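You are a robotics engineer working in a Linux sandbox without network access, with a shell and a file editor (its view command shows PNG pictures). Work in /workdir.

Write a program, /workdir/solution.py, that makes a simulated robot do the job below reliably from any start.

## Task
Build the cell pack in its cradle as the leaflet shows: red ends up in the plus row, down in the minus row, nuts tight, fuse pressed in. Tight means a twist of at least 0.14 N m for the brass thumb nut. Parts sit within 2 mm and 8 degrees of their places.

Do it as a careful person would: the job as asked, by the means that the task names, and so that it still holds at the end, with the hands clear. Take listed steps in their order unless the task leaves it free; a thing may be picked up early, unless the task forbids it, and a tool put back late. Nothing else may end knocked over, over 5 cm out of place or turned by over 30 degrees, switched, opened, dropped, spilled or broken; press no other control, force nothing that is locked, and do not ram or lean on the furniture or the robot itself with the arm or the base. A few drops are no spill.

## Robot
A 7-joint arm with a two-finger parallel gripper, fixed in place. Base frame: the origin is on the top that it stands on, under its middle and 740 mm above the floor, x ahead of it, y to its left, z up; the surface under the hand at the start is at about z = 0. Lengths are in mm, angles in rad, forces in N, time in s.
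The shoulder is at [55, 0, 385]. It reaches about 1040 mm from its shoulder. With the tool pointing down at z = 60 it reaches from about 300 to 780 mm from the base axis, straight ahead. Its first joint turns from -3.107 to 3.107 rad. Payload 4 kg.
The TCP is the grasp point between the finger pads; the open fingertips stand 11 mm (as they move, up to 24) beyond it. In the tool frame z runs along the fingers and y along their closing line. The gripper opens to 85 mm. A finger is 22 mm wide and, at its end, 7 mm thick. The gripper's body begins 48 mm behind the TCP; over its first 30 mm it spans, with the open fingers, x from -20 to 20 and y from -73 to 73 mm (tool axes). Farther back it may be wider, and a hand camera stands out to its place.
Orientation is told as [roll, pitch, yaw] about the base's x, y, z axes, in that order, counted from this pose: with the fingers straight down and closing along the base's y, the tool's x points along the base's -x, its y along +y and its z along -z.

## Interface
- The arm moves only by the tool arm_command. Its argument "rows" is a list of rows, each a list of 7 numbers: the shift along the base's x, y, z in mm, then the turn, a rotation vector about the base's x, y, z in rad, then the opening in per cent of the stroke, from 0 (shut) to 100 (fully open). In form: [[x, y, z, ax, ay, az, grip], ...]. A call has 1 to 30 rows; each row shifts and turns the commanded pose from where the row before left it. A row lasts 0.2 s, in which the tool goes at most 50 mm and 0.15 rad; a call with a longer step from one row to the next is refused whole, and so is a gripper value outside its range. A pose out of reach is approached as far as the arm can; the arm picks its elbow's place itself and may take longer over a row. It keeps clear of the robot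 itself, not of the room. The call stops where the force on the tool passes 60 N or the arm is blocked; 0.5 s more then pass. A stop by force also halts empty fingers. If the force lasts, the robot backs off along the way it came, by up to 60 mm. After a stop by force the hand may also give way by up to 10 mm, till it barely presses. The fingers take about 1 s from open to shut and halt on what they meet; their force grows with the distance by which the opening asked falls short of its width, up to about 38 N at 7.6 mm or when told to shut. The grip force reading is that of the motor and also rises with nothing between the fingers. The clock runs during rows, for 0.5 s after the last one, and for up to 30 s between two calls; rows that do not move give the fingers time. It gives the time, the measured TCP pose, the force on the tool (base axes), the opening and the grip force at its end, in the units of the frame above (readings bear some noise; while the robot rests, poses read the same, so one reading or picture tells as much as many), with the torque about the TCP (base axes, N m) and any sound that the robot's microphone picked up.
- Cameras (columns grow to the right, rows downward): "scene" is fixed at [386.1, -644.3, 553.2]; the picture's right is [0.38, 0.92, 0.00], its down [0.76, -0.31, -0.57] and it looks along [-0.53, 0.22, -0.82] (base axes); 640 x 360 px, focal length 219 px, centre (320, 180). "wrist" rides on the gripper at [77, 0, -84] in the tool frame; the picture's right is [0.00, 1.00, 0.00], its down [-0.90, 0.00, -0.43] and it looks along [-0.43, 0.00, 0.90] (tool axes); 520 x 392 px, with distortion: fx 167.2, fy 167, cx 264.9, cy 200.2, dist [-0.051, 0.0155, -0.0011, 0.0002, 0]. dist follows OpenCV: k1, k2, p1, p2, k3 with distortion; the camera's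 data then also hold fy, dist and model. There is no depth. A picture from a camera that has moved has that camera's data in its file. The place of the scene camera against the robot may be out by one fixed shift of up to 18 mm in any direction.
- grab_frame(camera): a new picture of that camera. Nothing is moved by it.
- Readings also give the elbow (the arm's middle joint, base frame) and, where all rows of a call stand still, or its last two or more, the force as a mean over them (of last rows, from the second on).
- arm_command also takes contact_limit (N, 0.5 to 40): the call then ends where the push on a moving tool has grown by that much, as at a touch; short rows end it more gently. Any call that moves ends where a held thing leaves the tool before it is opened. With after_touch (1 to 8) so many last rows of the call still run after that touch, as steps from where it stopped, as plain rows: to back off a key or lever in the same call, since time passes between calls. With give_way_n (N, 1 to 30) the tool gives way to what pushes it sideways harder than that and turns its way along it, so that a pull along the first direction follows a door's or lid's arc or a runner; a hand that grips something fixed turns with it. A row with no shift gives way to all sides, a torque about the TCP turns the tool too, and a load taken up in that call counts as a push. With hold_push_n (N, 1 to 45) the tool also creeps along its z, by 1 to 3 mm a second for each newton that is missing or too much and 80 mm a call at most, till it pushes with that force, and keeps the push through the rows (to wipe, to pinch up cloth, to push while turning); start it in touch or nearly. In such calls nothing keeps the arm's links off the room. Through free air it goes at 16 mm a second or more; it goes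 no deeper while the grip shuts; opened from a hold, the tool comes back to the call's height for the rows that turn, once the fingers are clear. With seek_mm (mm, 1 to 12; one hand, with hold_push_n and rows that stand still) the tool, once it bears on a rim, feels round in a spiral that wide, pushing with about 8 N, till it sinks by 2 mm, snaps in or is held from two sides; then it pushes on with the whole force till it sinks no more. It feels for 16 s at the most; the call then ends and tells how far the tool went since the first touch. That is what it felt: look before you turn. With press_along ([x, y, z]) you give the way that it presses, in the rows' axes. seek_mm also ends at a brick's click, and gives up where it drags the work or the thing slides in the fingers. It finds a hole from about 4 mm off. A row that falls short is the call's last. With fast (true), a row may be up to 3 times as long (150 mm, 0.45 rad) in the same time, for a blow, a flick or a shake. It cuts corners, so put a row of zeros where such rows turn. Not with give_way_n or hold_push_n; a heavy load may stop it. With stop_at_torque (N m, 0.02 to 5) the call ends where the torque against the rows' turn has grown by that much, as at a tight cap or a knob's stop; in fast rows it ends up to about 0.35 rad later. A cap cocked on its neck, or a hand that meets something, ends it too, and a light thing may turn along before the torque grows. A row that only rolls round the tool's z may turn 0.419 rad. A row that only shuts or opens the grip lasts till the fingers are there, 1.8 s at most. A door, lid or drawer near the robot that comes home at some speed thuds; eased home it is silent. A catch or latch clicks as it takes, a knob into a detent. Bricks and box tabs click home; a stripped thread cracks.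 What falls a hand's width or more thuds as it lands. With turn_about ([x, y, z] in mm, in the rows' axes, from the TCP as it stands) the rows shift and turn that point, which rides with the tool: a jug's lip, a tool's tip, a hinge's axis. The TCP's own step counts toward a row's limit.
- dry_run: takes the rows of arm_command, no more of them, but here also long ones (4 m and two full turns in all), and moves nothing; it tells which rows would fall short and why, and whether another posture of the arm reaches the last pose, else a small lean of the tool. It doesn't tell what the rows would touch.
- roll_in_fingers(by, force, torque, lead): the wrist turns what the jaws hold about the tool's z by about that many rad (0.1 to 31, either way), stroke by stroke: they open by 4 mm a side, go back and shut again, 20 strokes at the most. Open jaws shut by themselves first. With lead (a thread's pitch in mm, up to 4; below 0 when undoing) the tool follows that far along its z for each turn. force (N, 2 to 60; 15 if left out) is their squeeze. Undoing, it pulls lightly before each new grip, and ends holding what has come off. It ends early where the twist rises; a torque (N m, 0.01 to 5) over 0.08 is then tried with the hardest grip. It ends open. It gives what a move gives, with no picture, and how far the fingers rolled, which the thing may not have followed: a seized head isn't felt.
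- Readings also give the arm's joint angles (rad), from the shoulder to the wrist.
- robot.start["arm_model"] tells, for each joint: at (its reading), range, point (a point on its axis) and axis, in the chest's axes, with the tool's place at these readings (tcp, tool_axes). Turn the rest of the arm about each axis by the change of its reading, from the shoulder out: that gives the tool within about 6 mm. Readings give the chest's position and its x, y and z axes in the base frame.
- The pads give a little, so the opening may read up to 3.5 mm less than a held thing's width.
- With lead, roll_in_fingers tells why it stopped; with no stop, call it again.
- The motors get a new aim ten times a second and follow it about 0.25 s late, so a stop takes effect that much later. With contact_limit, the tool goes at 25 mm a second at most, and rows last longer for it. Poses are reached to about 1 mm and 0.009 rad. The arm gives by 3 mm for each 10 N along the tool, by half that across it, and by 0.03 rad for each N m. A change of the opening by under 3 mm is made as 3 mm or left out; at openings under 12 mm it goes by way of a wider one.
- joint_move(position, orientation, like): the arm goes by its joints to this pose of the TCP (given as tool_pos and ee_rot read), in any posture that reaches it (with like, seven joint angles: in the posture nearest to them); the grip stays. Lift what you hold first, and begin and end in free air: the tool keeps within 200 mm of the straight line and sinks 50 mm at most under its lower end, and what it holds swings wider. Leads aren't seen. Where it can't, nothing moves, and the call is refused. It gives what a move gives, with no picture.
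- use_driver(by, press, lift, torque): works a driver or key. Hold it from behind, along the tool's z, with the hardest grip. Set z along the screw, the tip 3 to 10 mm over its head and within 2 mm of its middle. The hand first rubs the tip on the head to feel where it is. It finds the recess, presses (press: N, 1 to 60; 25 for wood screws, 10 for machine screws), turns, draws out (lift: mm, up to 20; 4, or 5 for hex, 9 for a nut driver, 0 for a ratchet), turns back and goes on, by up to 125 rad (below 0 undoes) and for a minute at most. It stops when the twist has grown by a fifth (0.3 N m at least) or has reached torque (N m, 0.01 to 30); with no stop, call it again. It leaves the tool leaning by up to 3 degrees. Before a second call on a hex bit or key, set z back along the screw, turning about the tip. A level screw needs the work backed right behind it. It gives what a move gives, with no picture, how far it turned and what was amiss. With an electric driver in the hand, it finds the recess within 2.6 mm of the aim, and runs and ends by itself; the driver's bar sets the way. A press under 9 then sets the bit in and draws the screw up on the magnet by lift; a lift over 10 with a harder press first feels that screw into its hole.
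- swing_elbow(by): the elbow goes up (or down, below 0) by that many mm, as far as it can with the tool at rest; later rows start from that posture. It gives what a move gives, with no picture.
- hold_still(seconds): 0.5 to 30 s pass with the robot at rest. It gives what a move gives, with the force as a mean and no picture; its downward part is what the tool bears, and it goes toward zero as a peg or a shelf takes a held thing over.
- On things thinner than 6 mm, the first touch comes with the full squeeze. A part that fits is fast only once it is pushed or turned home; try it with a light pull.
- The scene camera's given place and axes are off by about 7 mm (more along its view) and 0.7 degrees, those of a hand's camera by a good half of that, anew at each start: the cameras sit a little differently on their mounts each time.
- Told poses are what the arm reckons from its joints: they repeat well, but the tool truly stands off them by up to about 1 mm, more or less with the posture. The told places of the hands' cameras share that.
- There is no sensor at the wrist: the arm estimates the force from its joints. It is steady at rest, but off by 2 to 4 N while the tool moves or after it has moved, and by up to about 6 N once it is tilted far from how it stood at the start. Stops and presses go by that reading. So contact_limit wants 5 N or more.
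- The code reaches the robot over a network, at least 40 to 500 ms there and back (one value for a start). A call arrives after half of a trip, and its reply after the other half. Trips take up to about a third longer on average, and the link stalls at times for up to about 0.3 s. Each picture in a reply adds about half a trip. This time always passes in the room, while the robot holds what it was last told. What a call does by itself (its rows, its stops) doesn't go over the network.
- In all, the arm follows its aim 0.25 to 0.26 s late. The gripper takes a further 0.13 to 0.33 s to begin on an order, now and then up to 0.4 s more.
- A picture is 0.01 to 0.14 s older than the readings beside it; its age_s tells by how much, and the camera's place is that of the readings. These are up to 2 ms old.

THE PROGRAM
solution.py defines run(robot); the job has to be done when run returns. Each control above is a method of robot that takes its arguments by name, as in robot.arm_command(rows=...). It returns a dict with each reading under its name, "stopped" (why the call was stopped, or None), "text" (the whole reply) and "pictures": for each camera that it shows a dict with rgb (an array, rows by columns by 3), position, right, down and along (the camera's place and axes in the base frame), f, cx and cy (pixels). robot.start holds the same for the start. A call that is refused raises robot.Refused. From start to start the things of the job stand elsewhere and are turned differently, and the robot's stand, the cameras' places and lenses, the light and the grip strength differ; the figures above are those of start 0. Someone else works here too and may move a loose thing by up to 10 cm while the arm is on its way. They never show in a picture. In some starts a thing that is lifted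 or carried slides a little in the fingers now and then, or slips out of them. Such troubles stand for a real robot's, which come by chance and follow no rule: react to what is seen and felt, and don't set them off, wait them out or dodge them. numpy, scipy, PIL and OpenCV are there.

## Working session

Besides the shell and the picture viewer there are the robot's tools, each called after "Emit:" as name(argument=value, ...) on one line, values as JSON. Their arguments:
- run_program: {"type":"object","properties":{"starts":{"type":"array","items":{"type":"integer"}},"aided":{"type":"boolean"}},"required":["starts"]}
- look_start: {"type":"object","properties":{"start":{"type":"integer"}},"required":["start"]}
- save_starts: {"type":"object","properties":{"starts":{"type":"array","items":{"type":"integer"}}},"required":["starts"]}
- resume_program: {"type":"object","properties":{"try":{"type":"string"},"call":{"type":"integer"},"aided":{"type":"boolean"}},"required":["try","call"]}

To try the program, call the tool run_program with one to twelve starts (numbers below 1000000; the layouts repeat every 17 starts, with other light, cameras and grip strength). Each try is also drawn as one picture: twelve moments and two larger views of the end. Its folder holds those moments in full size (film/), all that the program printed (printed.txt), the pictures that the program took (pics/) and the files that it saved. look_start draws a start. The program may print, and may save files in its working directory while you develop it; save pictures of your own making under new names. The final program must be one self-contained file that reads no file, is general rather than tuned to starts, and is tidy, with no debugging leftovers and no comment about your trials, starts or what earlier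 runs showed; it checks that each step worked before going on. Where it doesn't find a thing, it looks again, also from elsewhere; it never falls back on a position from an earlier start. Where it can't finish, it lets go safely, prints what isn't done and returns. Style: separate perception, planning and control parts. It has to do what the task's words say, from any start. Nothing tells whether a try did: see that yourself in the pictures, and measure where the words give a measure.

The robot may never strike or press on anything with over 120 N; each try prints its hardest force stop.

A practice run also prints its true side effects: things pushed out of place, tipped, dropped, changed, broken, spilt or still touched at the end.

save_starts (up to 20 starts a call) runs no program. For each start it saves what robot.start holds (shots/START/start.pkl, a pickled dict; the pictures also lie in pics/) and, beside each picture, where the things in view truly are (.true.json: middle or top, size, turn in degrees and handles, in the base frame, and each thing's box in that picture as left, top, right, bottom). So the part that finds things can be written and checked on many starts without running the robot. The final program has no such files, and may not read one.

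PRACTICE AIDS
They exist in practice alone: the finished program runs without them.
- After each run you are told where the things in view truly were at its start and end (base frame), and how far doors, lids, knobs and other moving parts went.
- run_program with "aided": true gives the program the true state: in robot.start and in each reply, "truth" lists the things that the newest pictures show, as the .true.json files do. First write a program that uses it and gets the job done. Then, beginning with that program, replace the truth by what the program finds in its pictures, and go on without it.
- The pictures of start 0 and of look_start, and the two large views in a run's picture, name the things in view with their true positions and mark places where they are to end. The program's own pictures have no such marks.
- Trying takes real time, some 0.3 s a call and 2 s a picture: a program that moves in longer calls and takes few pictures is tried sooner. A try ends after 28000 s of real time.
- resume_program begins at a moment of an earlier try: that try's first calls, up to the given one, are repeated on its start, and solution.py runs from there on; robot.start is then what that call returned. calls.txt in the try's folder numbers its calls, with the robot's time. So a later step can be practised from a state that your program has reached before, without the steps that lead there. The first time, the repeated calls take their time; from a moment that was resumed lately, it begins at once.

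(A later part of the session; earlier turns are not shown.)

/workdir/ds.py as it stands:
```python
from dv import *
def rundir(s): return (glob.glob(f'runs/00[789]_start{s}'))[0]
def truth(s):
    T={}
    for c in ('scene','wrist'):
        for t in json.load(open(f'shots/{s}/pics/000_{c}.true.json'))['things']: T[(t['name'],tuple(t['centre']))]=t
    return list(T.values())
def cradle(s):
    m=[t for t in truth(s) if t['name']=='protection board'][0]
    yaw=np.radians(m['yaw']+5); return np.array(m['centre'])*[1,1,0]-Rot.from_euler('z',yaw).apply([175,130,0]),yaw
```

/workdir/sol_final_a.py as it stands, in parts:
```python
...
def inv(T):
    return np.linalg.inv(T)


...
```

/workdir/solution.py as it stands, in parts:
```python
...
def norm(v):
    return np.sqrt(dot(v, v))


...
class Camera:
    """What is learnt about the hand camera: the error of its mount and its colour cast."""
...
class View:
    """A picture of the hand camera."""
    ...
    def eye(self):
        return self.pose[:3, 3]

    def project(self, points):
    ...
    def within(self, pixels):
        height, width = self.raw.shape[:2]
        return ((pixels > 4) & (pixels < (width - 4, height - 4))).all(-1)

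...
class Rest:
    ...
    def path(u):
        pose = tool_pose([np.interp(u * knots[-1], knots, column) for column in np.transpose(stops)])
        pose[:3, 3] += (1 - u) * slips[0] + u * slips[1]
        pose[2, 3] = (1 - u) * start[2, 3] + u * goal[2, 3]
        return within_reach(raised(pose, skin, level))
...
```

Emit:
run_program(starts=[204,205,207,209,210,211,213,215,217,218])

```text
start 204: the program ran to its end; ended at 970 s after 313 calls; force stops 0; side effects: none; picture: runs/030_start204/film.png
truly, at the start (base frame, mm): pack cell middle [121.0, -239.0, 33.0], turned -112.0 degrees; pack cell middle [251.0, -244.0, 43.0], turned -90.0 degrees; pack cell middle [209.0, -286.0, 43.0], turned -90.0 degrees; pack cell middle [337.0, -148.0, 43.0], turned 77.0 degrees; pack cell middle [209.0, -574.0, 43.0], turned -90.0 degrees; pack cell middle [232.0, -707.0, 43.0], turned -151.0 degrees; pack cell middle [193.0, -328.0, 43.0], turned -166.0 degrees; pack cell middle [251.0, -616.0, 43.0], turned -90.0 degrees; spacer sleeve middle [185.0, -437.0, 32.0], turned -105.0 degrees; bus bar middle [330.0, -240.0, 25.0], turned -85.0 degrees; spacer sleeve middle [228.0, -764.0, 32.0], turned 96.0 degrees; bus bar middle [408.0, -256.0, 23.0], turned 149.0 degrees; cell grid middle [338.0, -381.0, 21.0], turned -76.0 degrees; protection board middle [385.0, -605.0, 23.0], turned -95.0 degrees; brass thumb nut middle [340.0, -489.0, 15.0], turned 63.0 degrees; brass thumb nut middle [451.0, -458.0, 15.0], turned 97.0 degrees
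truly, at the end (base frame, mm): bus bar middle [240.0, -430.0, 89.0], turned -90.0 degrees; bus bar middle [270.0, -430.0, 89.0], turned 90.0 degrees; cell grid middle [255.0, -430.0, 78.0], turned -90.0 degrees; protection board middle [255.0, -430.0, 90.0], turned -90.0 degrees; brass thumb nut middle [255.0, -488.0, 92.0], turned 53.0 degrees; blade fuse middle [255.0, -430.0, 98.0], turned -92.0 degrees; cell holder middle [255.0, -430.0, 53.0], turned -90.0 degrees; cell pack work board middle [305.0, -430.0, 13.0], turned -90.0 degrees; cell pack leaflet middle [572.0, -430.0, 133.0], turned -90.0 degrees; yellow small plug middle [206.0, -49.0, 9.0], turned 90.0 degrees; yellow lead middle [347.0, -49.0, 7.0]
The cell pack is built.

start 205: the program ran to its end; ended at 1424 s after 494 calls; force stops 0; side effects: none; picture: runs/030_start205/film.png
truly, at the start (base frame, mm): pack cell middle [164.0, -196.0, 43.0], turned -132.0 degrees; pack cell middle [251.0, -194.0, 43.0], turned -90.0 degrees; pack cell middle [209.0, -236.0, 43.0], turned -90.0 degrees; pack cell middle [266.0, -160.0, 43.0], turned 59.0 degrees; pack cell middle [209.0, -524.0, 43.0], turned -90.0 degrees; pack cell middle [233.0, -678.0, 43.0], turned -53.0 degrees; pack cell middle [170.0, -370.0, 43.0], turned -87.0 degrees; pack cell middle [251.0, -566.0, 43.0], turned -90.0 degrees; spacer sleeve middle [125.0, -239.0, 22.0], turned 124.0 degrees; bus bar middle [301.0, -274.0, 18.0], turned 180.0 degrees; spacer sleeve middle [283.0, -577.0, 32.0], turned 64.0 degrees; bus bar middle [329.0, -170.0, 25.0], turned -91.0 degrees; cell grid middle [416.0, -339.0, 20.0], turned -88.0 degrees; protection board middle [385.0, -555.0, 23.0], turned -95.0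 degrees; brass thumb nut middle [315.0, -540.0, 15.0], turned -90.0 degrees; brass thumb nut middle [315.0, -595.0, 15.0], turned -90.0 degrees
truly, at the end (base frame, mm): bus bar middle [240.0, -380.0, 89.0], turned -91.0 degrees; bus bar middle [270.0, -381.0, 89.0], turned -91.0 degrees; cell grid middle [255.0, -380.0, 78.0], turned -91.0 degrees; protection board middle [256.0, -381.0, 90.0], turned -91.0 degrees; brass thumb nut middle [256.0, -322.0, 92.0], turned -145.0 degrees; brass thumb nut middle [255.0, -438.0, 92.0], turned -158.0 degrees; blade fuse middle [256.0, -381.0, 98.0], turned -91.0 degrees; cell holder middle [255.0, -380.0, 53.0], turned -91.0 degrees; cell pack work board middle [305.0, -380.0, 13.0], turned -90.0 degrees; cell pack leaflet middle [582.0, -430.0, 133.0], turned -90.0 degrees; yellow small plug middle [206.0, 1.0, 9.0], turned 90.0 degrees; yellow lead middle [347.0, 1.0, 7.0]
Looking again: the plus bar slipped out of the fingers.
Looking again: the fingers didn't get the plus bar.
Looking again: the fingers didn't get the plus bar.
Looking again: the plus bar slipped out of the fingers.
The cell pack is built.

start 207: the program ran to its end; ended at 1362 s after 450 calls; force stops 0; side effects: none; picture: runs/030_start207/film.png
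truly, at the start (base frame, mm): pack cell middle [235.0, 161.0, 43.0], turned -120.0 degrees; pack cell middle [144.0, 251.0, 43.0], turned 0.0 degrees; pack cell middle [186.0, 209.0, 43.0], turned 0.0 degrees; pack cell middle [60.0, 286.0, 43.0], turned 68.0 degrees; pack cell middle [474.0, 209.0, 43.0], turned 0.0 degrees; pack cell middle [750.0, 209.0, 9.0], turned 94.0 degrees; pack cell middle [304.0, 197.0, 43.0], turned 74.0 degrees; pack cell middle [516.0, 251.0, 43.0], turned 0.0 degrees; spacer sleeve middle [85.0, 220.0, 32.0], turned 0.0 degrees; bus bar middle [155.0, 300.0, 18.0], turned 24.0 degrees; spacer sleeve middle [618.0, 187.0, 32.0], turned -67.0 degrees; bus bar middle [170.0, 444.0, 18.0], turned -167.0 degrees; cell grid middle [324.0, 388.0, 23.0], turned -20.0 degrees; protection board middle [505.0, 385.0, 23.0], turned -5.0 degrees; brass thumb nut middle [354.0, 440.0, 15.0], turned 118.0 degrees; brass thumb nut middle [483.0, 309.0, 15.0], turned -131.0 degrees
truly, at the end (base frame, mm): pack cell middle [365.0, 270.0, 49.0], turned 54.0 degrees; pack cell middle [342.0, 270.0, 49.0], turned -33.0 degrees; bus bar middle [331.0, 240.0, 89.0], turned -1.0 degrees; bus bar middle [331.0, 271.0, 89.0], turned 179.0 degrees; cell grid middle [330.0, 256.0, 78.0], turned -1.0 degrees; protection board middle [331.0, 255.0, 90.0], turned -1.0 degrees; brass thumb nut middle [272.0, 256.0, 92.0], turned 21.0 degrees; brass thumb nut middle [388.0, 255.0, 92.0], turned 158.0 degrees; blade fuse middle [331.0, 255.0, 98.0], turned -1.0 degrees; cell holder middle [330.0, 255.0, 53.0], turned -1.0 degrees; cell pack work board middle [330.0, 305.0, 13.0], turned 0.0 degrees; cell pack leaflet middle [299.0, 578.0, 133.0], turned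 -1.0 degrees
Looking again: the cell slipped out of the fingers.
Looking again: the cell slipped out of the fingers.
Looking again: the plus bar isn't where it was.
The cell pack is built.

start 209: the program ran to its end; ended at 1072 s after 319 calls; force stops 0; side effects: none; picture: runs/030_start209/film.png
truly, at the start (base frame, mm): pack cell middle [269.0, 121.0, 33.0], turned -16.0 degrees; pack cell middle [194.0, 251.0, 43.0], turned 0.0 degrees; pack cell middle [236.0, 209.0, 43.0], turned 0.0 degrees; pack cell middle [82.0, 313.0, 43.0], turned 99.0 degrees; pack cell middle [524.0, 209.0, 43.0], turned 0.0 degrees; pack cell middle [664.0, 286.0, 43.0], turned -68.0 degrees; pack cell middle [499.0, 122.0, 33.0], turned 96.0 degrees; pack cell middle [566.0, 251.0, 43.0], turned 0.0 degrees; spacer sleeve middle [347.0, 137.0, 22.0], turned 99.0 degrees; bus bar middle [160.0, 450.0, 18.0], turned -175.0 degrees; spacer sleeve middle [489.0, 278.0, 32.0], turned -84.0 degrees; bus bar middle [166.0, 339.0, 25.0], turned 67.0 degrees; cell grid middle [400.0, 391.0, 21.0], turned -54.0 degrees; protection board middle [555.0, 385.0, 23.0], turned -5.0 degrees; brass thumb nut middle [401.0, 316.0, 15.0], turned 117.0 degrees; brass thumb nut middle [521.0, 327.0, 15.0], turned 174.0 degrees
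truly, at the end (base frame, mm): pack cell middle [369.0, 270.0, 49.0], turned -58.0 degrees; pack cell middle [415.0, 270.0, 49.0], turned -46.0 degrees; pack cell middle [346.0, 270.0, 49.0], turned -30.0 degrees; pack cell middle [392.0, 270.0, 49.0], turned -32.0 degrees; spacer sleeve middle [438.0, 255.0, 50.0], turned 67.0 degrees; bus bar middle [381.0, 240.0, 89.0], turned 180.0 degrees; spacer sleeve middle [321.0, 255.0, 50.0], turned -121.0 degrees; bus bar middle [380.0, 270.0, 89.0], turned 0.0 degrees; cell grid middle [380.0, 255.0, 78.0], turned 180.0 degrees; protection board middle [380.0, 255.0, 90.0], turned 0.0 degrees; brass thumb nut middle [322.0, 255.0, 92.0], turned -40.0 degrees; brass thumb nut middle [438.0, 255.0, 92.0], turned 95.0 degrees; blade fuse middle [381.0, 255.0, 98.0], turned 0.0 degrees; cell holder middle [380.0, 255.0, 53.0], turned 0.0 degrees; cell pack work board middle [380.0, 305.0, 13.0], turned 0.0 degrees; cell pack leaflet middle [380.0, 572.0, 133.0], turned 0.0 degrees
Looking again: the cell slipped out of the fingers.
The cell pack is built.

start 210: the program ran to its end; ended at 993 s after 299 calls; force stops 0; side effects: none; picture: runs/030_start210/film.png
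truly, at the start (base frame, mm): pack cell middle [288.0, 160.0, 43.0], turned -117.0 degrees; pack cell middle [194.0, 251.0, 43.0], turned 0.0 degrees; pack cell middle [236.0, 209.0, 43.0], turned 0.0 degrees; pack cell middle [144.0, 277.0, 43.0], turned 6.0 degrees; pack cell middle [524.0, 209.0, 43.0], turned 0.0 degrees; pack cell middle [711.0, 235.0, 43.0], turned -142.0 degrees; pack cell middle [585.0, 116.0, 33.0], turned -67.0 degrees; pack cell middle [566.0, 251.0, 43.0], turned 0.0 degrees; spacer sleeve middle [414.0, 122.0, 22.0], turned -18.0 degrees; bus bar middle [190.0, 330.0, 25.0], turned 5.0 degrees; spacer sleeve middle [713.0, 179.0, 32.0], turned -10.0 degrees; bus bar middle [162.0, 414.0, 18.0], turned -124.0 degrees; cell grid middle [406.0, 380.0, 21.0], turned 114.0 degrees; protection board middle [555.0, 385.0, 23.0], turned -5.0 degrees; brass thumb nut middle [462.0, 313.0, 15.0], turned 178.0 degrees; brass thumb nut middle [547.0, 300.0, 15.0], turned -172.0 degrees
truly, at the end (base frame, mm): pack cell middle [369.0, 240.0, 49.0], turned -155.0 degrees; pack cell middle [370.0, 270.0, 49.0], turned -69.0 degrees; pack cell middle [416.0, 270.0, 49.0], turned -59.0 degrees; pack cell middle [415.0, 240.0, 49.0], turned -68.0 degrees; pack cell middle [347.0, 270.0, 49.0], turned -27.0 degrees; pack cell middle [346.0, 240.0, 49.0], turned -168.0 degrees; pack cell middle [392.0, 240.0, 49.0], turned -85.0 degrees; pack cell middle [392.0, 270.0, 49.0], turned -35.0 degrees; spacer sleeve middle [439.0, 255.0, 50.0], turned -37.0 degrees; spacer sleeve middle [323.0, 255.0, 50.0], turned -24.0 degrees; bus bar middle [381.0, 271.0, 89.0], turned 180.0 degrees; cell grid middle [381.0, 255.0, 78.0], turned 0.0 degrees;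 protection board middle [381.0, 255.0, 90.0], turned 0.0 degrees; brass thumb nut middle [439.0, 254.0, 92.0], turned 99.0 degrees; brass thumb nut middle [323.0, 255.0, 92.0], turned 77.0 degrees; blade fuse middle [382.0, 255.0, 98.0], turned 3.0 degrees
The cell pack is built.

start 211: the program ran to its end; ended at 1101 s after 344 calls; force stops 0; side effects: none; picture: runs/030_start211/film.png
truly, at the start (base frame, mm): pack cell middle [289.0, 184.0, 43.0], turned -118.0 degrees; pack cell middle [194.0, 251.0, 43.0], turned 0.0 degrees; pack cell middle [236.0, 209.0, 43.0], turned 0.0 degrees; pack cell middle [104.0, 335.0, 43.0], turned 144.0 degrees; pack cell middle [524.0, 209.0, 43.0], turned 0.0 degrees; pack cell middle [541.0, 288.0, 43.0], turned -5.0 degrees; pack cell middle [565.0, 123.0, 33.0], turned 119.0 degrees; pack cell middle [566.0, 251.0, 43.0], turned 0.0 degrees; spacer sleeve middle [250.0, 174.0, 32.0], turned -130.0 degrees; bus bar middle [217.0, 442.0, 18.0], turned -6.0 degrees; spacer sleeve middle [671.0, 190.0, 32.0], turned 58.0 degrees; bus bar middle [196.0, 344.0, 23.0], turned -152.0 degrees; cell grid middle [414.0, 382.0, 22.0], turned -116.0 degrees; protection board middle [555.0, 385.0, 23.0], turned -5.0 degrees; brass thumb nut middle [499.0, 451.0, 15.0], turned -176.0 degrees; brass thumb nut middle [310.0, 404.0, 15.0], turned -77.0 degrees
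truly, at the end (base frame, mm): pack cell middle [369.0, 270.0, 49.0], turned -61.0 degrees; pack cell middle [415.0, 270.0, 49.0], turned -74.0 degrees; pack cell middle [345.0, 271.0, 49.0], turned -32.0 degrees; pack cell middle [392.0, 270.0, 49.0], turned -36.0 degrees; bus bar middle [380.0, 240.0, 89.0], turned -1.0 degrees; spacer sleeve middle [323.0, 255.0, 50.0], turned 43.0 degrees; bus bar middle [381.0, 270.0, 89.0], turned 179.0 degrees; cell grid middle [380.0, 255.0, 78.0], turned 179.0 degrees; protection board middle [380.0, 255.0, 90.0], turned -1.0 degrees; brass thumb nut middle [322.0, 256.0, 92.0], turned 95.0 degrees; brass thumb nut middle [438.0, 254.0, 92.0], turned 116.0 degrees; blade fuse middle [381.0, 255.0, 98.0], turned 1.0 degrees; cell holder middle [380.0, 255.0, 53.0], turned -1.0 degrees; cell pack work board middle [380.0, 305.0, 13.0], turned 0.0 degrees; cell pack leaflet middle [356.0, 581.0, 133.0], turned -1.0 degrees; yellow small plug middle [-1.0, 206.0, 9.0], turned 180.0 degrees
Looking again: the fingers didn't get the plus bar.
The cell pack is built.

start 213: the program ran to its end; ended at 1030 s after 302 calls; force stops 0; side effects: none; picture: runs/030_start213/film.png
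truly, at the start (base frame, mm): pack cell middle [299.0, 192.0, 43.0], turned -144.0 degrees; pack cell middle [194.0, 251.0, 43.0], turned 0.0 degrees; pack cell middle [236.0, 209.0, 43.0], turned 0.0 degrees; pack cell middle [236.0, 251.0, 43.0], turned 0.0 degrees; pack cell middle [524.0, 209.0, 43.0], turned 0.0 degrees; pack cell middle [719.0, 220.0, 43.0], turned 18.0 degrees; pack cell middle [481.0, 166.0, 43.0], turned -161.0 degrees; pack cell middle [566.0, 251.0, 43.0], turned 0.0 degrees; spacer sleeve middle [135.0, 220.0, 32.0], turned 0.0 degrees; bus bar middle [236.0, 320.0, 18.0], turned 20.0 degrees; spacer sleeve middle [635.0, 281.0, 32.0], turned 103.0 degrees; bus bar middle [190.0, 385.0, 25.0], turned -4.0 degrees; cell grid middle [396.0, 409.0, 20.0], turned 172.0 degrees; protection board middle [555.0, 385.0, 23.0], turned -5.0 degrees; brass thumb nut middle [520.0, 321.0, 15.0], turned 141.0 degrees; brass thumb nut middle [335.0, 321.0, 15.0], turned -92.0 degrees
truly, at the end (base frame, mm): pack cell middle [391.0, 240.0, 49.0], turned 180.0 degrees; pack cell middle [368.0, 271.0, 49.0], turned -60.0 degrees; pack cell middle [414.0, 271.0, 49.0], turned -59.0 degrees; pack cell middle [414.0, 240.0, 49.0], turned -45.0 degrees; pack cell middle [392.0, 271.0, 49.0], turned -32.0 degrees; pack cell middle [368.0, 240.0, 49.0], turned -1.0 degrees; pack cell middle [345.0, 240.0, 49.0], turned -177.0 degrees; pack cell middle [346.0, 271.0, 49.0], turned -33.0 degrees; spacer sleeve middle [437.0, 255.0, 50.0], turned -50.0 degrees; bus bar middle [380.0, 241.0, 89.0], turned 0.0 degrees; spacer sleeve middle [322.0, 256.0, 50.0], turned 73.0 degrees; bus bar middle [380.0, 271.0, 89.0], turned 0.0 degrees; cell grid middle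 [380.0, 256.0, 78.0], turned 180.0 degrees; protection board middle [379.0, 256.0, 90.0], turned 0.0 degrees; brass thumb nut middle [438.0, 255.0, 92.0], turned 65.0 degrees; brass thumb nut middle [322.0, 255.0, 92.0], turned 146.0 degrees
The cell pack is built.

start 215: the program ran to its end; ended at 1053 s after 342 calls; force stops 0; side effects: none; picture: runs/030_start215/film.png
truly, at the start (base frame, mm): pack cell middle [273.0, 140.0, 33.0], turned 153.0 degrees; pack cell middle [194.0, 251.0, 43.0], turned 0.0 degrees; pack cell middle [236.0, 209.0, 43.0], turned 0.0 degrees; pack cell middle [147.0, 274.0, 43.0], turned -66.0 degrees; pack cell middle [524.0, 209.0, 43.0], turned 0.0 degrees; pack cell middle [728.0, 286.0, 43.0], turned -174.0 degrees; pack cell middle [381.0, 200.0, 43.0], turned -66.0 degrees; pack cell middle [566.0, 251.0, 43.0], turned 0.0 degrees; spacer sleeve middle [209.0, 134.0, 22.0], turned 75.0 degrees; bus bar middle [190.0, 330.0, 25.0], turned 5.0 degrees; spacer sleeve middle [708.0, 181.0, 32.0], turned -156.0 degrees; bus bar middle [244.0, 388.0, 18.0], turned 149.0 degrees; cell grid middle [375.0, 375.0, 23.0], turned 3.0 degrees; protection board middle [555.0, 385.0, 23.0], turned -5.0 degrees; brass thumb nut middle [428.0, 436.0, 15.0], turned -93.0 degrees; brass thumb nut middle [512.0, 444.0, 15.0], turned 160.0 degrees
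truly, at the end (base frame, mm): pack cell middle [369.0, 270.0, 49.0], turned -62.0 degrees; pack cell middle [415.0, 270.0, 49.0], turned -53.0 degrees; pack cell middle [392.0, 270.0, 49.0], turned -31.0 degrees; pack cell middle [346.0, 270.0, 49.0], turned -30.0 degrees; bus bar middle [380.0, 240.0, 89.0], turned -1.0 degrees; bus bar middle [381.0, 270.0, 89.0], turned 0.0 degrees; cell grid middle [380.0, 255.0, 78.0], turned -1.0 degrees; protection board middle [380.0, 255.0, 90.0], turned -1.0 degrees; brass thumb nut middle [438.0, 254.0, 92.0], turned 178.0 degrees; brass thumb nut middle [322.0, 256.0, 92.0], turned 54.0 degrees; blade fuse middle [380.0, 255.0, 98.0], turned 0.0 degrees; cell holder middle [380.0, 255.0, 53.0], turned -1.0 degrees; cell pack work board middle [380.0, 305.0, 13.0], turned 0.0 degrees; cell pack leaflet middle [365.0, 580.0, 133.0], turned 0.0 degrees; yellow small plug middle [-1.0, 206.0, 9.0], turned 180.0 degrees; yellow lead middle [-1.0, 347.0, 7.0]
Looking again: the fingers didn't get the fuse.
The cell pack is built.

start 217: the program ran to its end; ended at 1020 s after 322 calls; force stops 0; side effects: none; picture: runs/030_start217/film.png
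truly, at the start (base frame, mm): pack cell middle [518.0, 199.0, 43.0], turned -99.0 degrees; pack cell middle [244.0, 251.0, 43.0], turned 0.0 degrees; pack cell middle [286.0, 209.0, 43.0], turned 0.0 degrees; pack cell middle [132.0, 313.0, 43.0], turned -9.0 degrees; pack cell middle [574.0, 209.0, 43.0], turned 0.0 degrees; pack cell middle [774.0, 208.0, 43.0], turned 128.0 degrees; pack cell middle [420.0, 156.0, 43.0], turned -172.0 degrees; pack cell middle [616.0, 251.0, 43.0], turned 0.0 degrees; spacer sleeve middle [368.0, 201.0, 32.0], turned 82.0 degrees; bus bar middle [240.0, 330.0, 25.0], turned 5.0 degrees; spacer sleeve middle [726.0, 196.0, 32.0], turned 128.0 degrees; bus bar middle [246.0, 425.0, 18.0], turned -168.0 degrees; cell grid middle [429.0, 394.0, 20.0], turned 130.0 degrees; protection board middle [605.0, 385.0, 23.0], turned -5.0 degrees; brass thumb nut middle [578.0, 445.0, 15.0], turned 159.0 degrees; brass thumb nut middle [647.0, 299.0, 15.0], turned -177.0 degrees
truly, at the end (base frame, mm): pack cell middle [396.0, 241.0, 49.0], turned -125.0 degrees; pack cell middle [465.0, 240.0, 49.0], turned -80.0 degrees; pack cell middle [419.0, 241.0, 49.0], turned 102.0 degrees; pack cell middle [442.0, 240.0, 49.0], turned 164.0 degrees; bus bar middle [431.0, 240.0, 89.0], turned 0.0 degrees; bus bar middle [431.0, 270.0, 89.0], turned -180.0 degrees; cell grid middle [431.0, 255.0, 78.0], turned 0.0 degrees; protection board middle [430.0, 256.0, 90.0], turned 0.0 degrees; brass thumb nut middle [372.0, 256.0, 92.0], turned 80.0 degrees; brass thumb nut middle [488.0, 255.0, 92.0], turned 110.0 degrees; blade fuse middle [431.0, 256.0, 98.0], turned 0.0 degrees; cell holder middle [430.0, 255.0, 53.0], turned -1.0 degrees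; cell pack work board middle [430.0, 305.0, 13.0], turned 0.0 degrees; cell pack leaflet middle [410.0, 580.0, 133.0], turned 1.0 degrees; yellow small plug middle [49.0, 206.0, 9.0], turned -180.0 degrees; yellow lead middle [49.0, 347.0, 7.0]
The cell pack is built.

start 218: the program ran to its end; ended at 1126 s after 366 calls; force stops 0; side effects: none; picture: runs/030_start218/film.png
truly, at the start (base frame, mm): pack cell middle [294.0, -51.0, 43.0], turned -156.0 degrees; pack cell middle [244.0, 111.0, 43.0], turned -45.0 degrees; pack cell middle [244.0, 52.0, 43.0], turned -45.0 degrees; pack cell middle [184.0, 209.0, 43.0], turned -63.0 degrees; pack cell middle [448.0, -152.0, 43.0], turned -45.0 degrees; pack cell middle [548.0, -276.0, 43.0], turned 80.0 degrees; pack cell middle [392.0, -198.0, 33.0], turned 91.0 degrees; pack cell middle [507.0, -152.0, 43.0], turned -45.0 degrees; spacer sleeve middle [250.0, 9.0, 32.0], turned -138.0 degrees; bus bar middle [338.0, 132.0, 18.0], turned 46.0 degrees; spacer sleeve middle [617.0, -218.0, 32.0], turned 23.0 degrees; bus bar middle [342.0, 237.0, 22.0], turned -72.0 degrees; cell grid middle [447.0, 105.0, 22.0], turned 167.0 degrees; protection board middle [594.0, -50.0, 23.0], turned -50.0 degrees; brass thumb nut middle [501.0, 4.0, 15.0], turned 57.0 degrees; brass thumb nut middle [581.0, -124.0, 15.0], turned -132.0 degrees
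truly, at the end (base frame, mm): pack cell middle [392.0, -53.0, 49.0], turned 174.0 degrees; pack cell middle [414.0, -32.0, 49.0], turned -93.0 degrees; pack cell middle [382.0, 1.0, 49.0], turned -163.0 degrees; pack cell middle [344.0, -4.0, 49.0], turned -168.0 degrees; pack cell middle [398.0, -15.0, 49.0], turned -73.0 degrees; pack cell middle [376.0, -37.0, 49.0], turned 69.0 degrees; pack cell middle [360.0, -20.0, 49.0], turned 70.0 degrees; pack cell middle [366.0, 17.0, 49.0], turned -75.0 degrees; spacer sleeve middle [338.0, 23.0, 50.0], turned 169.0 degrees; bus bar middle [368.0, -29.0, 89.0], turned -46.0 degrees; spacer sleeve middle [419.0, -59.0, 50.0], turned -9.0 degrees; bus bar middle [390.0, -7.0, 89.0], turned 134.0 degrees; cell grid middle [379.0, -18.0, 78.0], turned 134.0 degrees; protection board middle [378.0, -17.0, 90.0], turned -46.0 degrees; brass thumb nut middle [338.0, 24.0, 92.0], turned -151.0 degrees; brass thumb nut middle [419.0, -59.0, 92.0], turned 158.0 degrees
Looking again: the cell slipped out of the fingers.
Looking again: the sleeve slipped out of the fingers.
The cell pack is built.
```

```bash
cd /workdir; cmp solution.py runs/030_start204/solution.py && echo same; cat > t23.py <<'EOF'
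import json,glob,numpy as np,cv2,os
from t1 import *
C={204:(255,-430),205:(255,-380),207:(330,255),209:(380,255),210:(380,255),211:(380,255),213:(380,255),215:(380,255),217:(430,255),218:(378,-17)}
def load(f):
    j=json.load(open(f[:-3]+'json')); j['rgb']=cv2.imread(f); return View(j,Camera(),np.eye(4),85)
def crop(v,p,mm,w=380,h=230):
    p=np.array(p,float); u=v.project(p); k=w/(2*mm*167/norm(v.eye-p))
    return cv2.warpAffine(v.raw,np.array([[k,0,w/2-k*u[0]],[0,k,h/2-k*u[1]]]),(w,h),flags=cv2.INTER_CUBIC)
ends,cells=[],[]
for s,c in C.items():
    fs=sorted(glob.glob(f'runs/030_start{s}/pics/*_wrist.png'),key=lambda f:int(os.path.basename(f).split('_')[0]))
    im=crop(load(fs[-1]),(*c,95),95); cv2.putText(im,str(s),(4,18),0,.6,(0,255,255),2); ends.append(im)
    best=None
    for f in fs[20:]:
        v=load(f)
        if norm(v.eye[:2]-c)<110 and v.eye[2]>200:
            pts=np.array([(*c,81)])+np.array([(x,y,0) for x in range(-45,46,3) for y in range(-45,46,3)]); px=v.project(pts)
            if not v.within(px).all(): continue
            hsv=cv2.cvtColor(v.raw,cv2.COLOR_BGR2HSV)[px[:,1].astype(int),px[:,0].astype(int)].astype(int)
            red=(((hsv[:,0]<8)|(hsv[:,0]>170))&(hsv[:,1]>110)).sum(); teal=((abs(hsv[:,0]-92)<10)&(hsv[:,1]>80)).sum()
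            white=((hsv[:,1]<50)&(hsv[:,2]>150)).sum()
            sc=min(red,teal)*(1+white/200)
            if best is None or sc>best[0]: best=(sc,v)
    im=crop(best[1],(*c,75),95); cv2.putText(im,str(s),(4,18),0,.6,(0,255,255),2); cells.append(im)
for name,L in (('a',ends),('b',cells)):
    L=L+[L[0]*0]*2; cv2.imwrite(f'v/{name}.png',np.vstack([np.hstack(L[i:i+4]) for i in (0,4,8)]))
EOF
timeout 200 python t23.py; for r in runs/030_*; do echo -n "$r rolls: "; awk '$4=="roll_in_fingers"{printf "%s ", $1}' $r/calls.txt; echo; done
```

```text
same
runs/030_start204 rolls: 237 239 241 243 245 258 260 262 264 266 
runs/030_start205 rolls: 409 411 413 415 417 430 432 434 436 438 
runs/030_start207 rolls: 381 383 385 387 389 402 404 406 408 410 
runs/030_start209 rolls: 260 262 264 266 268 282 284 286 288 290 
runs/030_start210 rolls: 236 238 240 242 244 257 259 261 263 265 
runs/030_start211 rolls: 266 268 270 272 274 288 290 292 294 296 
runs/030_start213 rolls: 239 241 243 245 247 261 263 265 267 269 
runs/030_start215 rolls: 239 241 243 245 247 260 262 264 266 268 
runs/030_start217 rolls: 240 242 244 246 248 261 263 265 267 269 
runs/030_start218 rolls: 306 308 310 312 314 327 329 331 333 335 337 
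```

View /workdir/v/a.png

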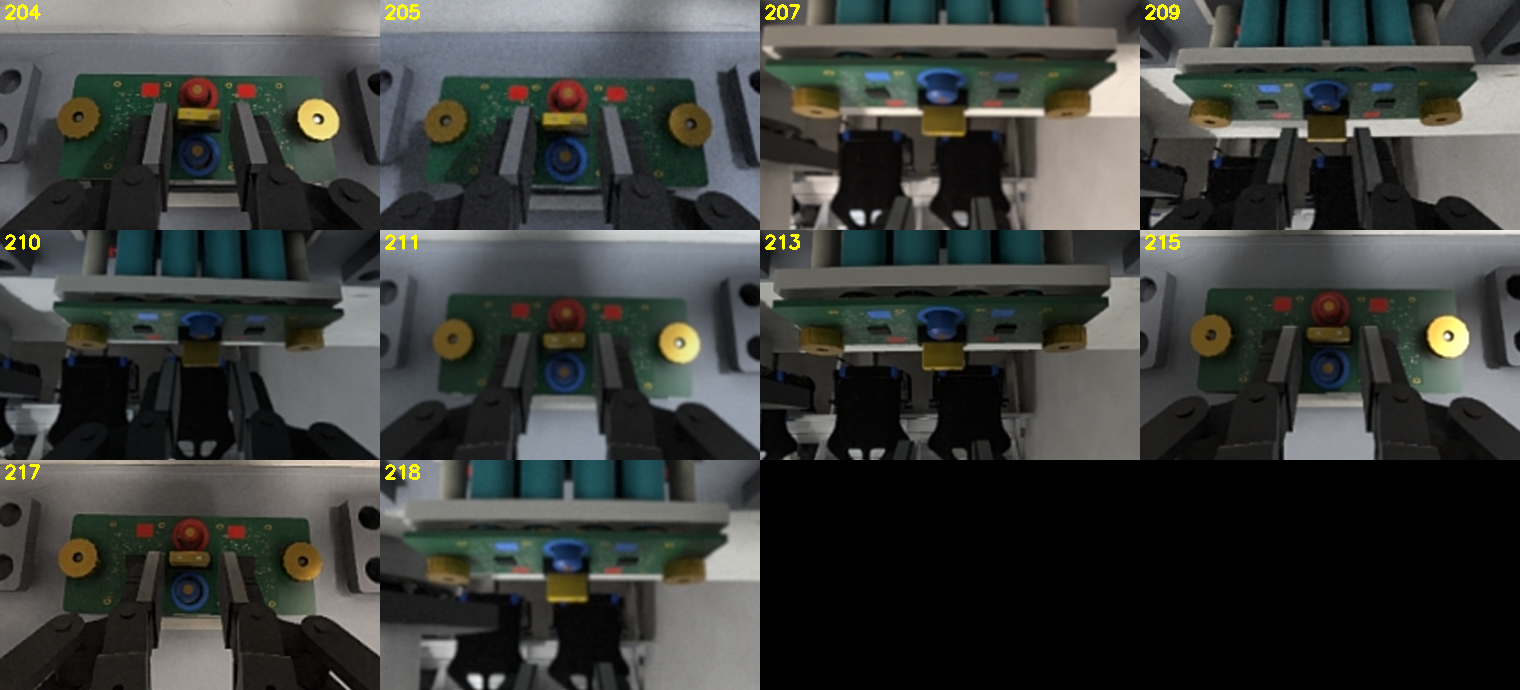

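View /workdir/v/b.png

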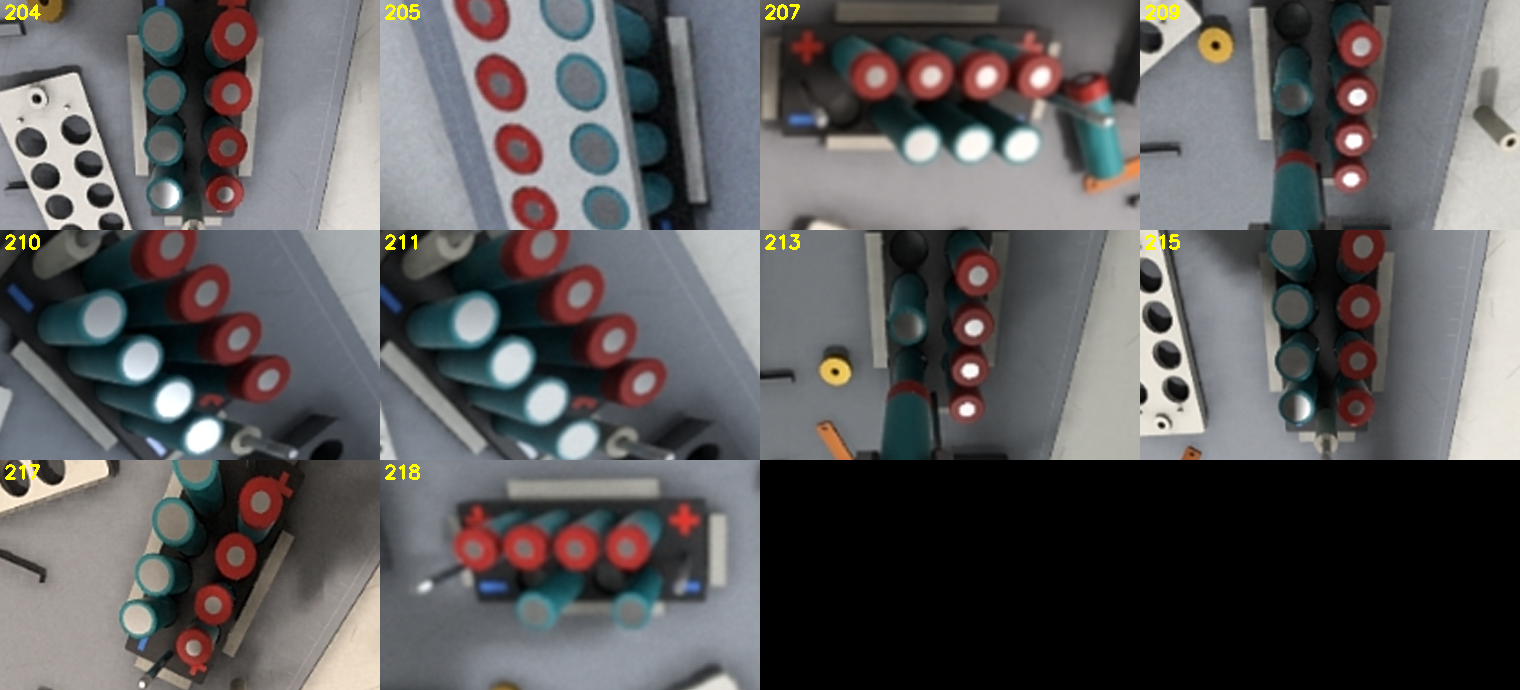

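```bash
cd /workdir; sed -n '1,/^ends,cells/p' t23.py > t24.py; cat >> t24.py <<'EOF'
rows=[]
for s in (207,209,213,218):
    c=C[s]; R=f'runs/030_start{s}/'
    fs=sorted(glob.glob(R+'pics/*_wrist.png'),key=lambda f:int(os.path.basename(f).split('_')[0]))[1:]
    L=[l.split() for l in open(R+'calls.txt') if l[0].isdigit()]
    grabs=[int(l[0]) for l in L if 'grab_frame' in l]; roll=min(int(l[0]) for l in L if 'roll_in_fingers' in l)
    over=[]
    for n,f in zip(grabs,fs):
        if n<roll:
            v=load(f); t=(v.told@inv(NOM))[:3,3]
            if norm(t[:2]-c)<65 and t[2]<185: over.append(v)
    row=[crop(v,(*c,78),90,250,200) for v in over[-12:-6]]
    cv2.putText(row[0],str(s),(4,18),0,.6,(0,255,255),2); rows.append(np.hstack(row))
cv2.imwrite('v/a.png',np.vstack(rows))
EOF
timeout 100 python t24.py
```

```text
(no output)
```

View /workdir/v/a.png

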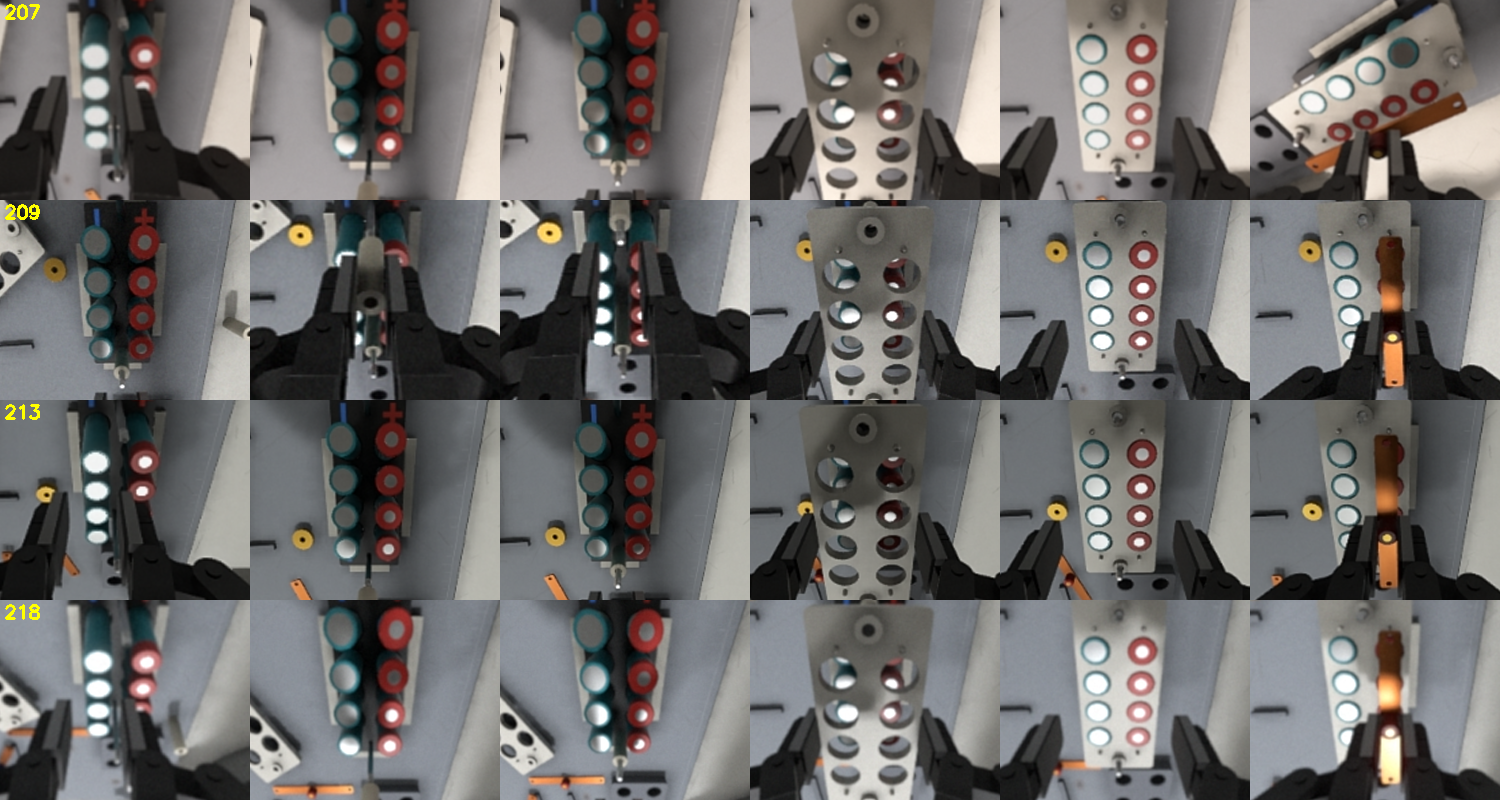

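View /workdir/runs/030_start218/film.png

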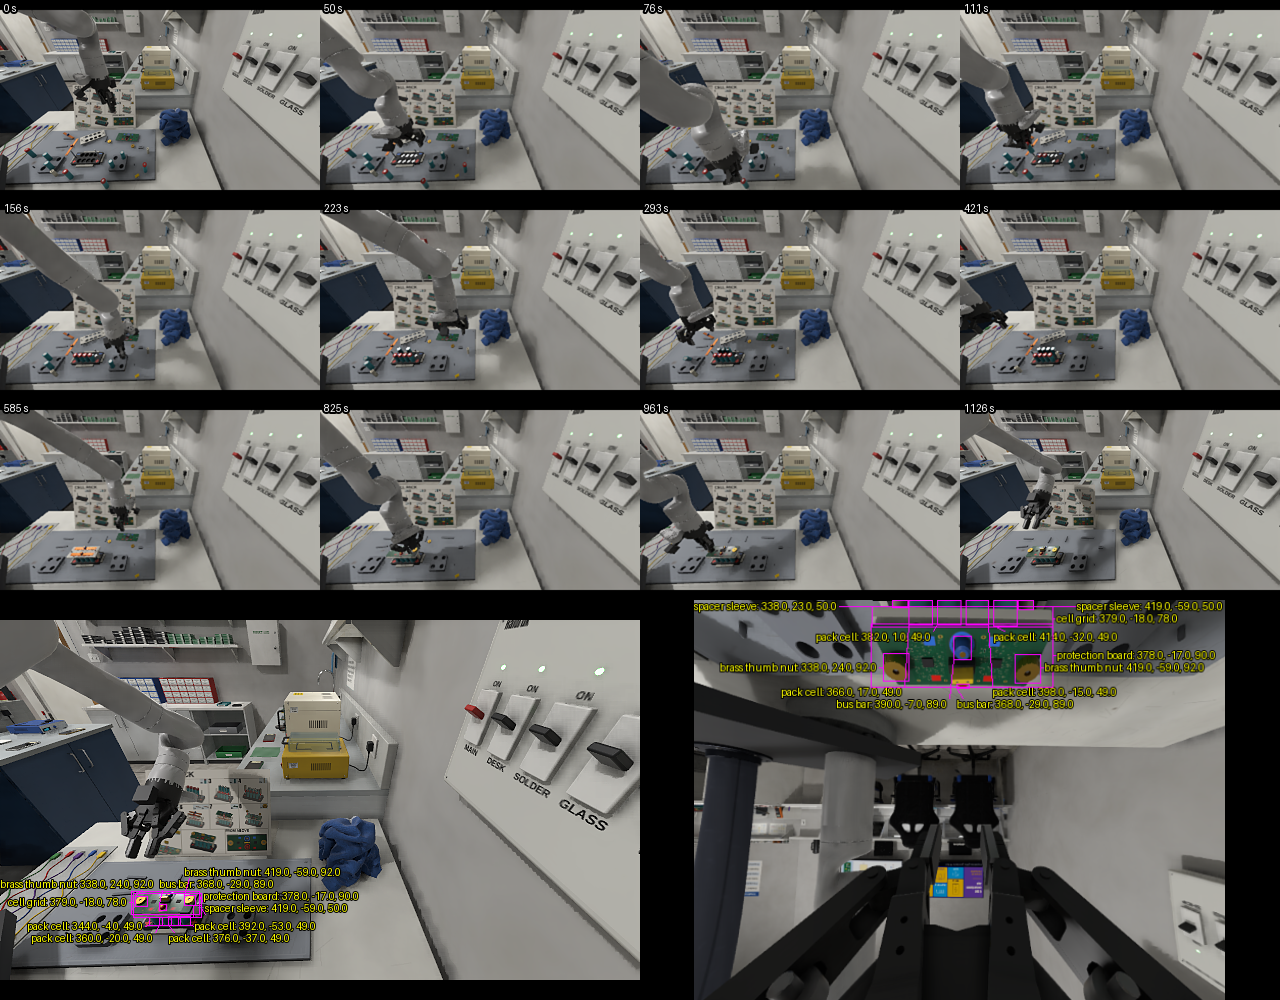

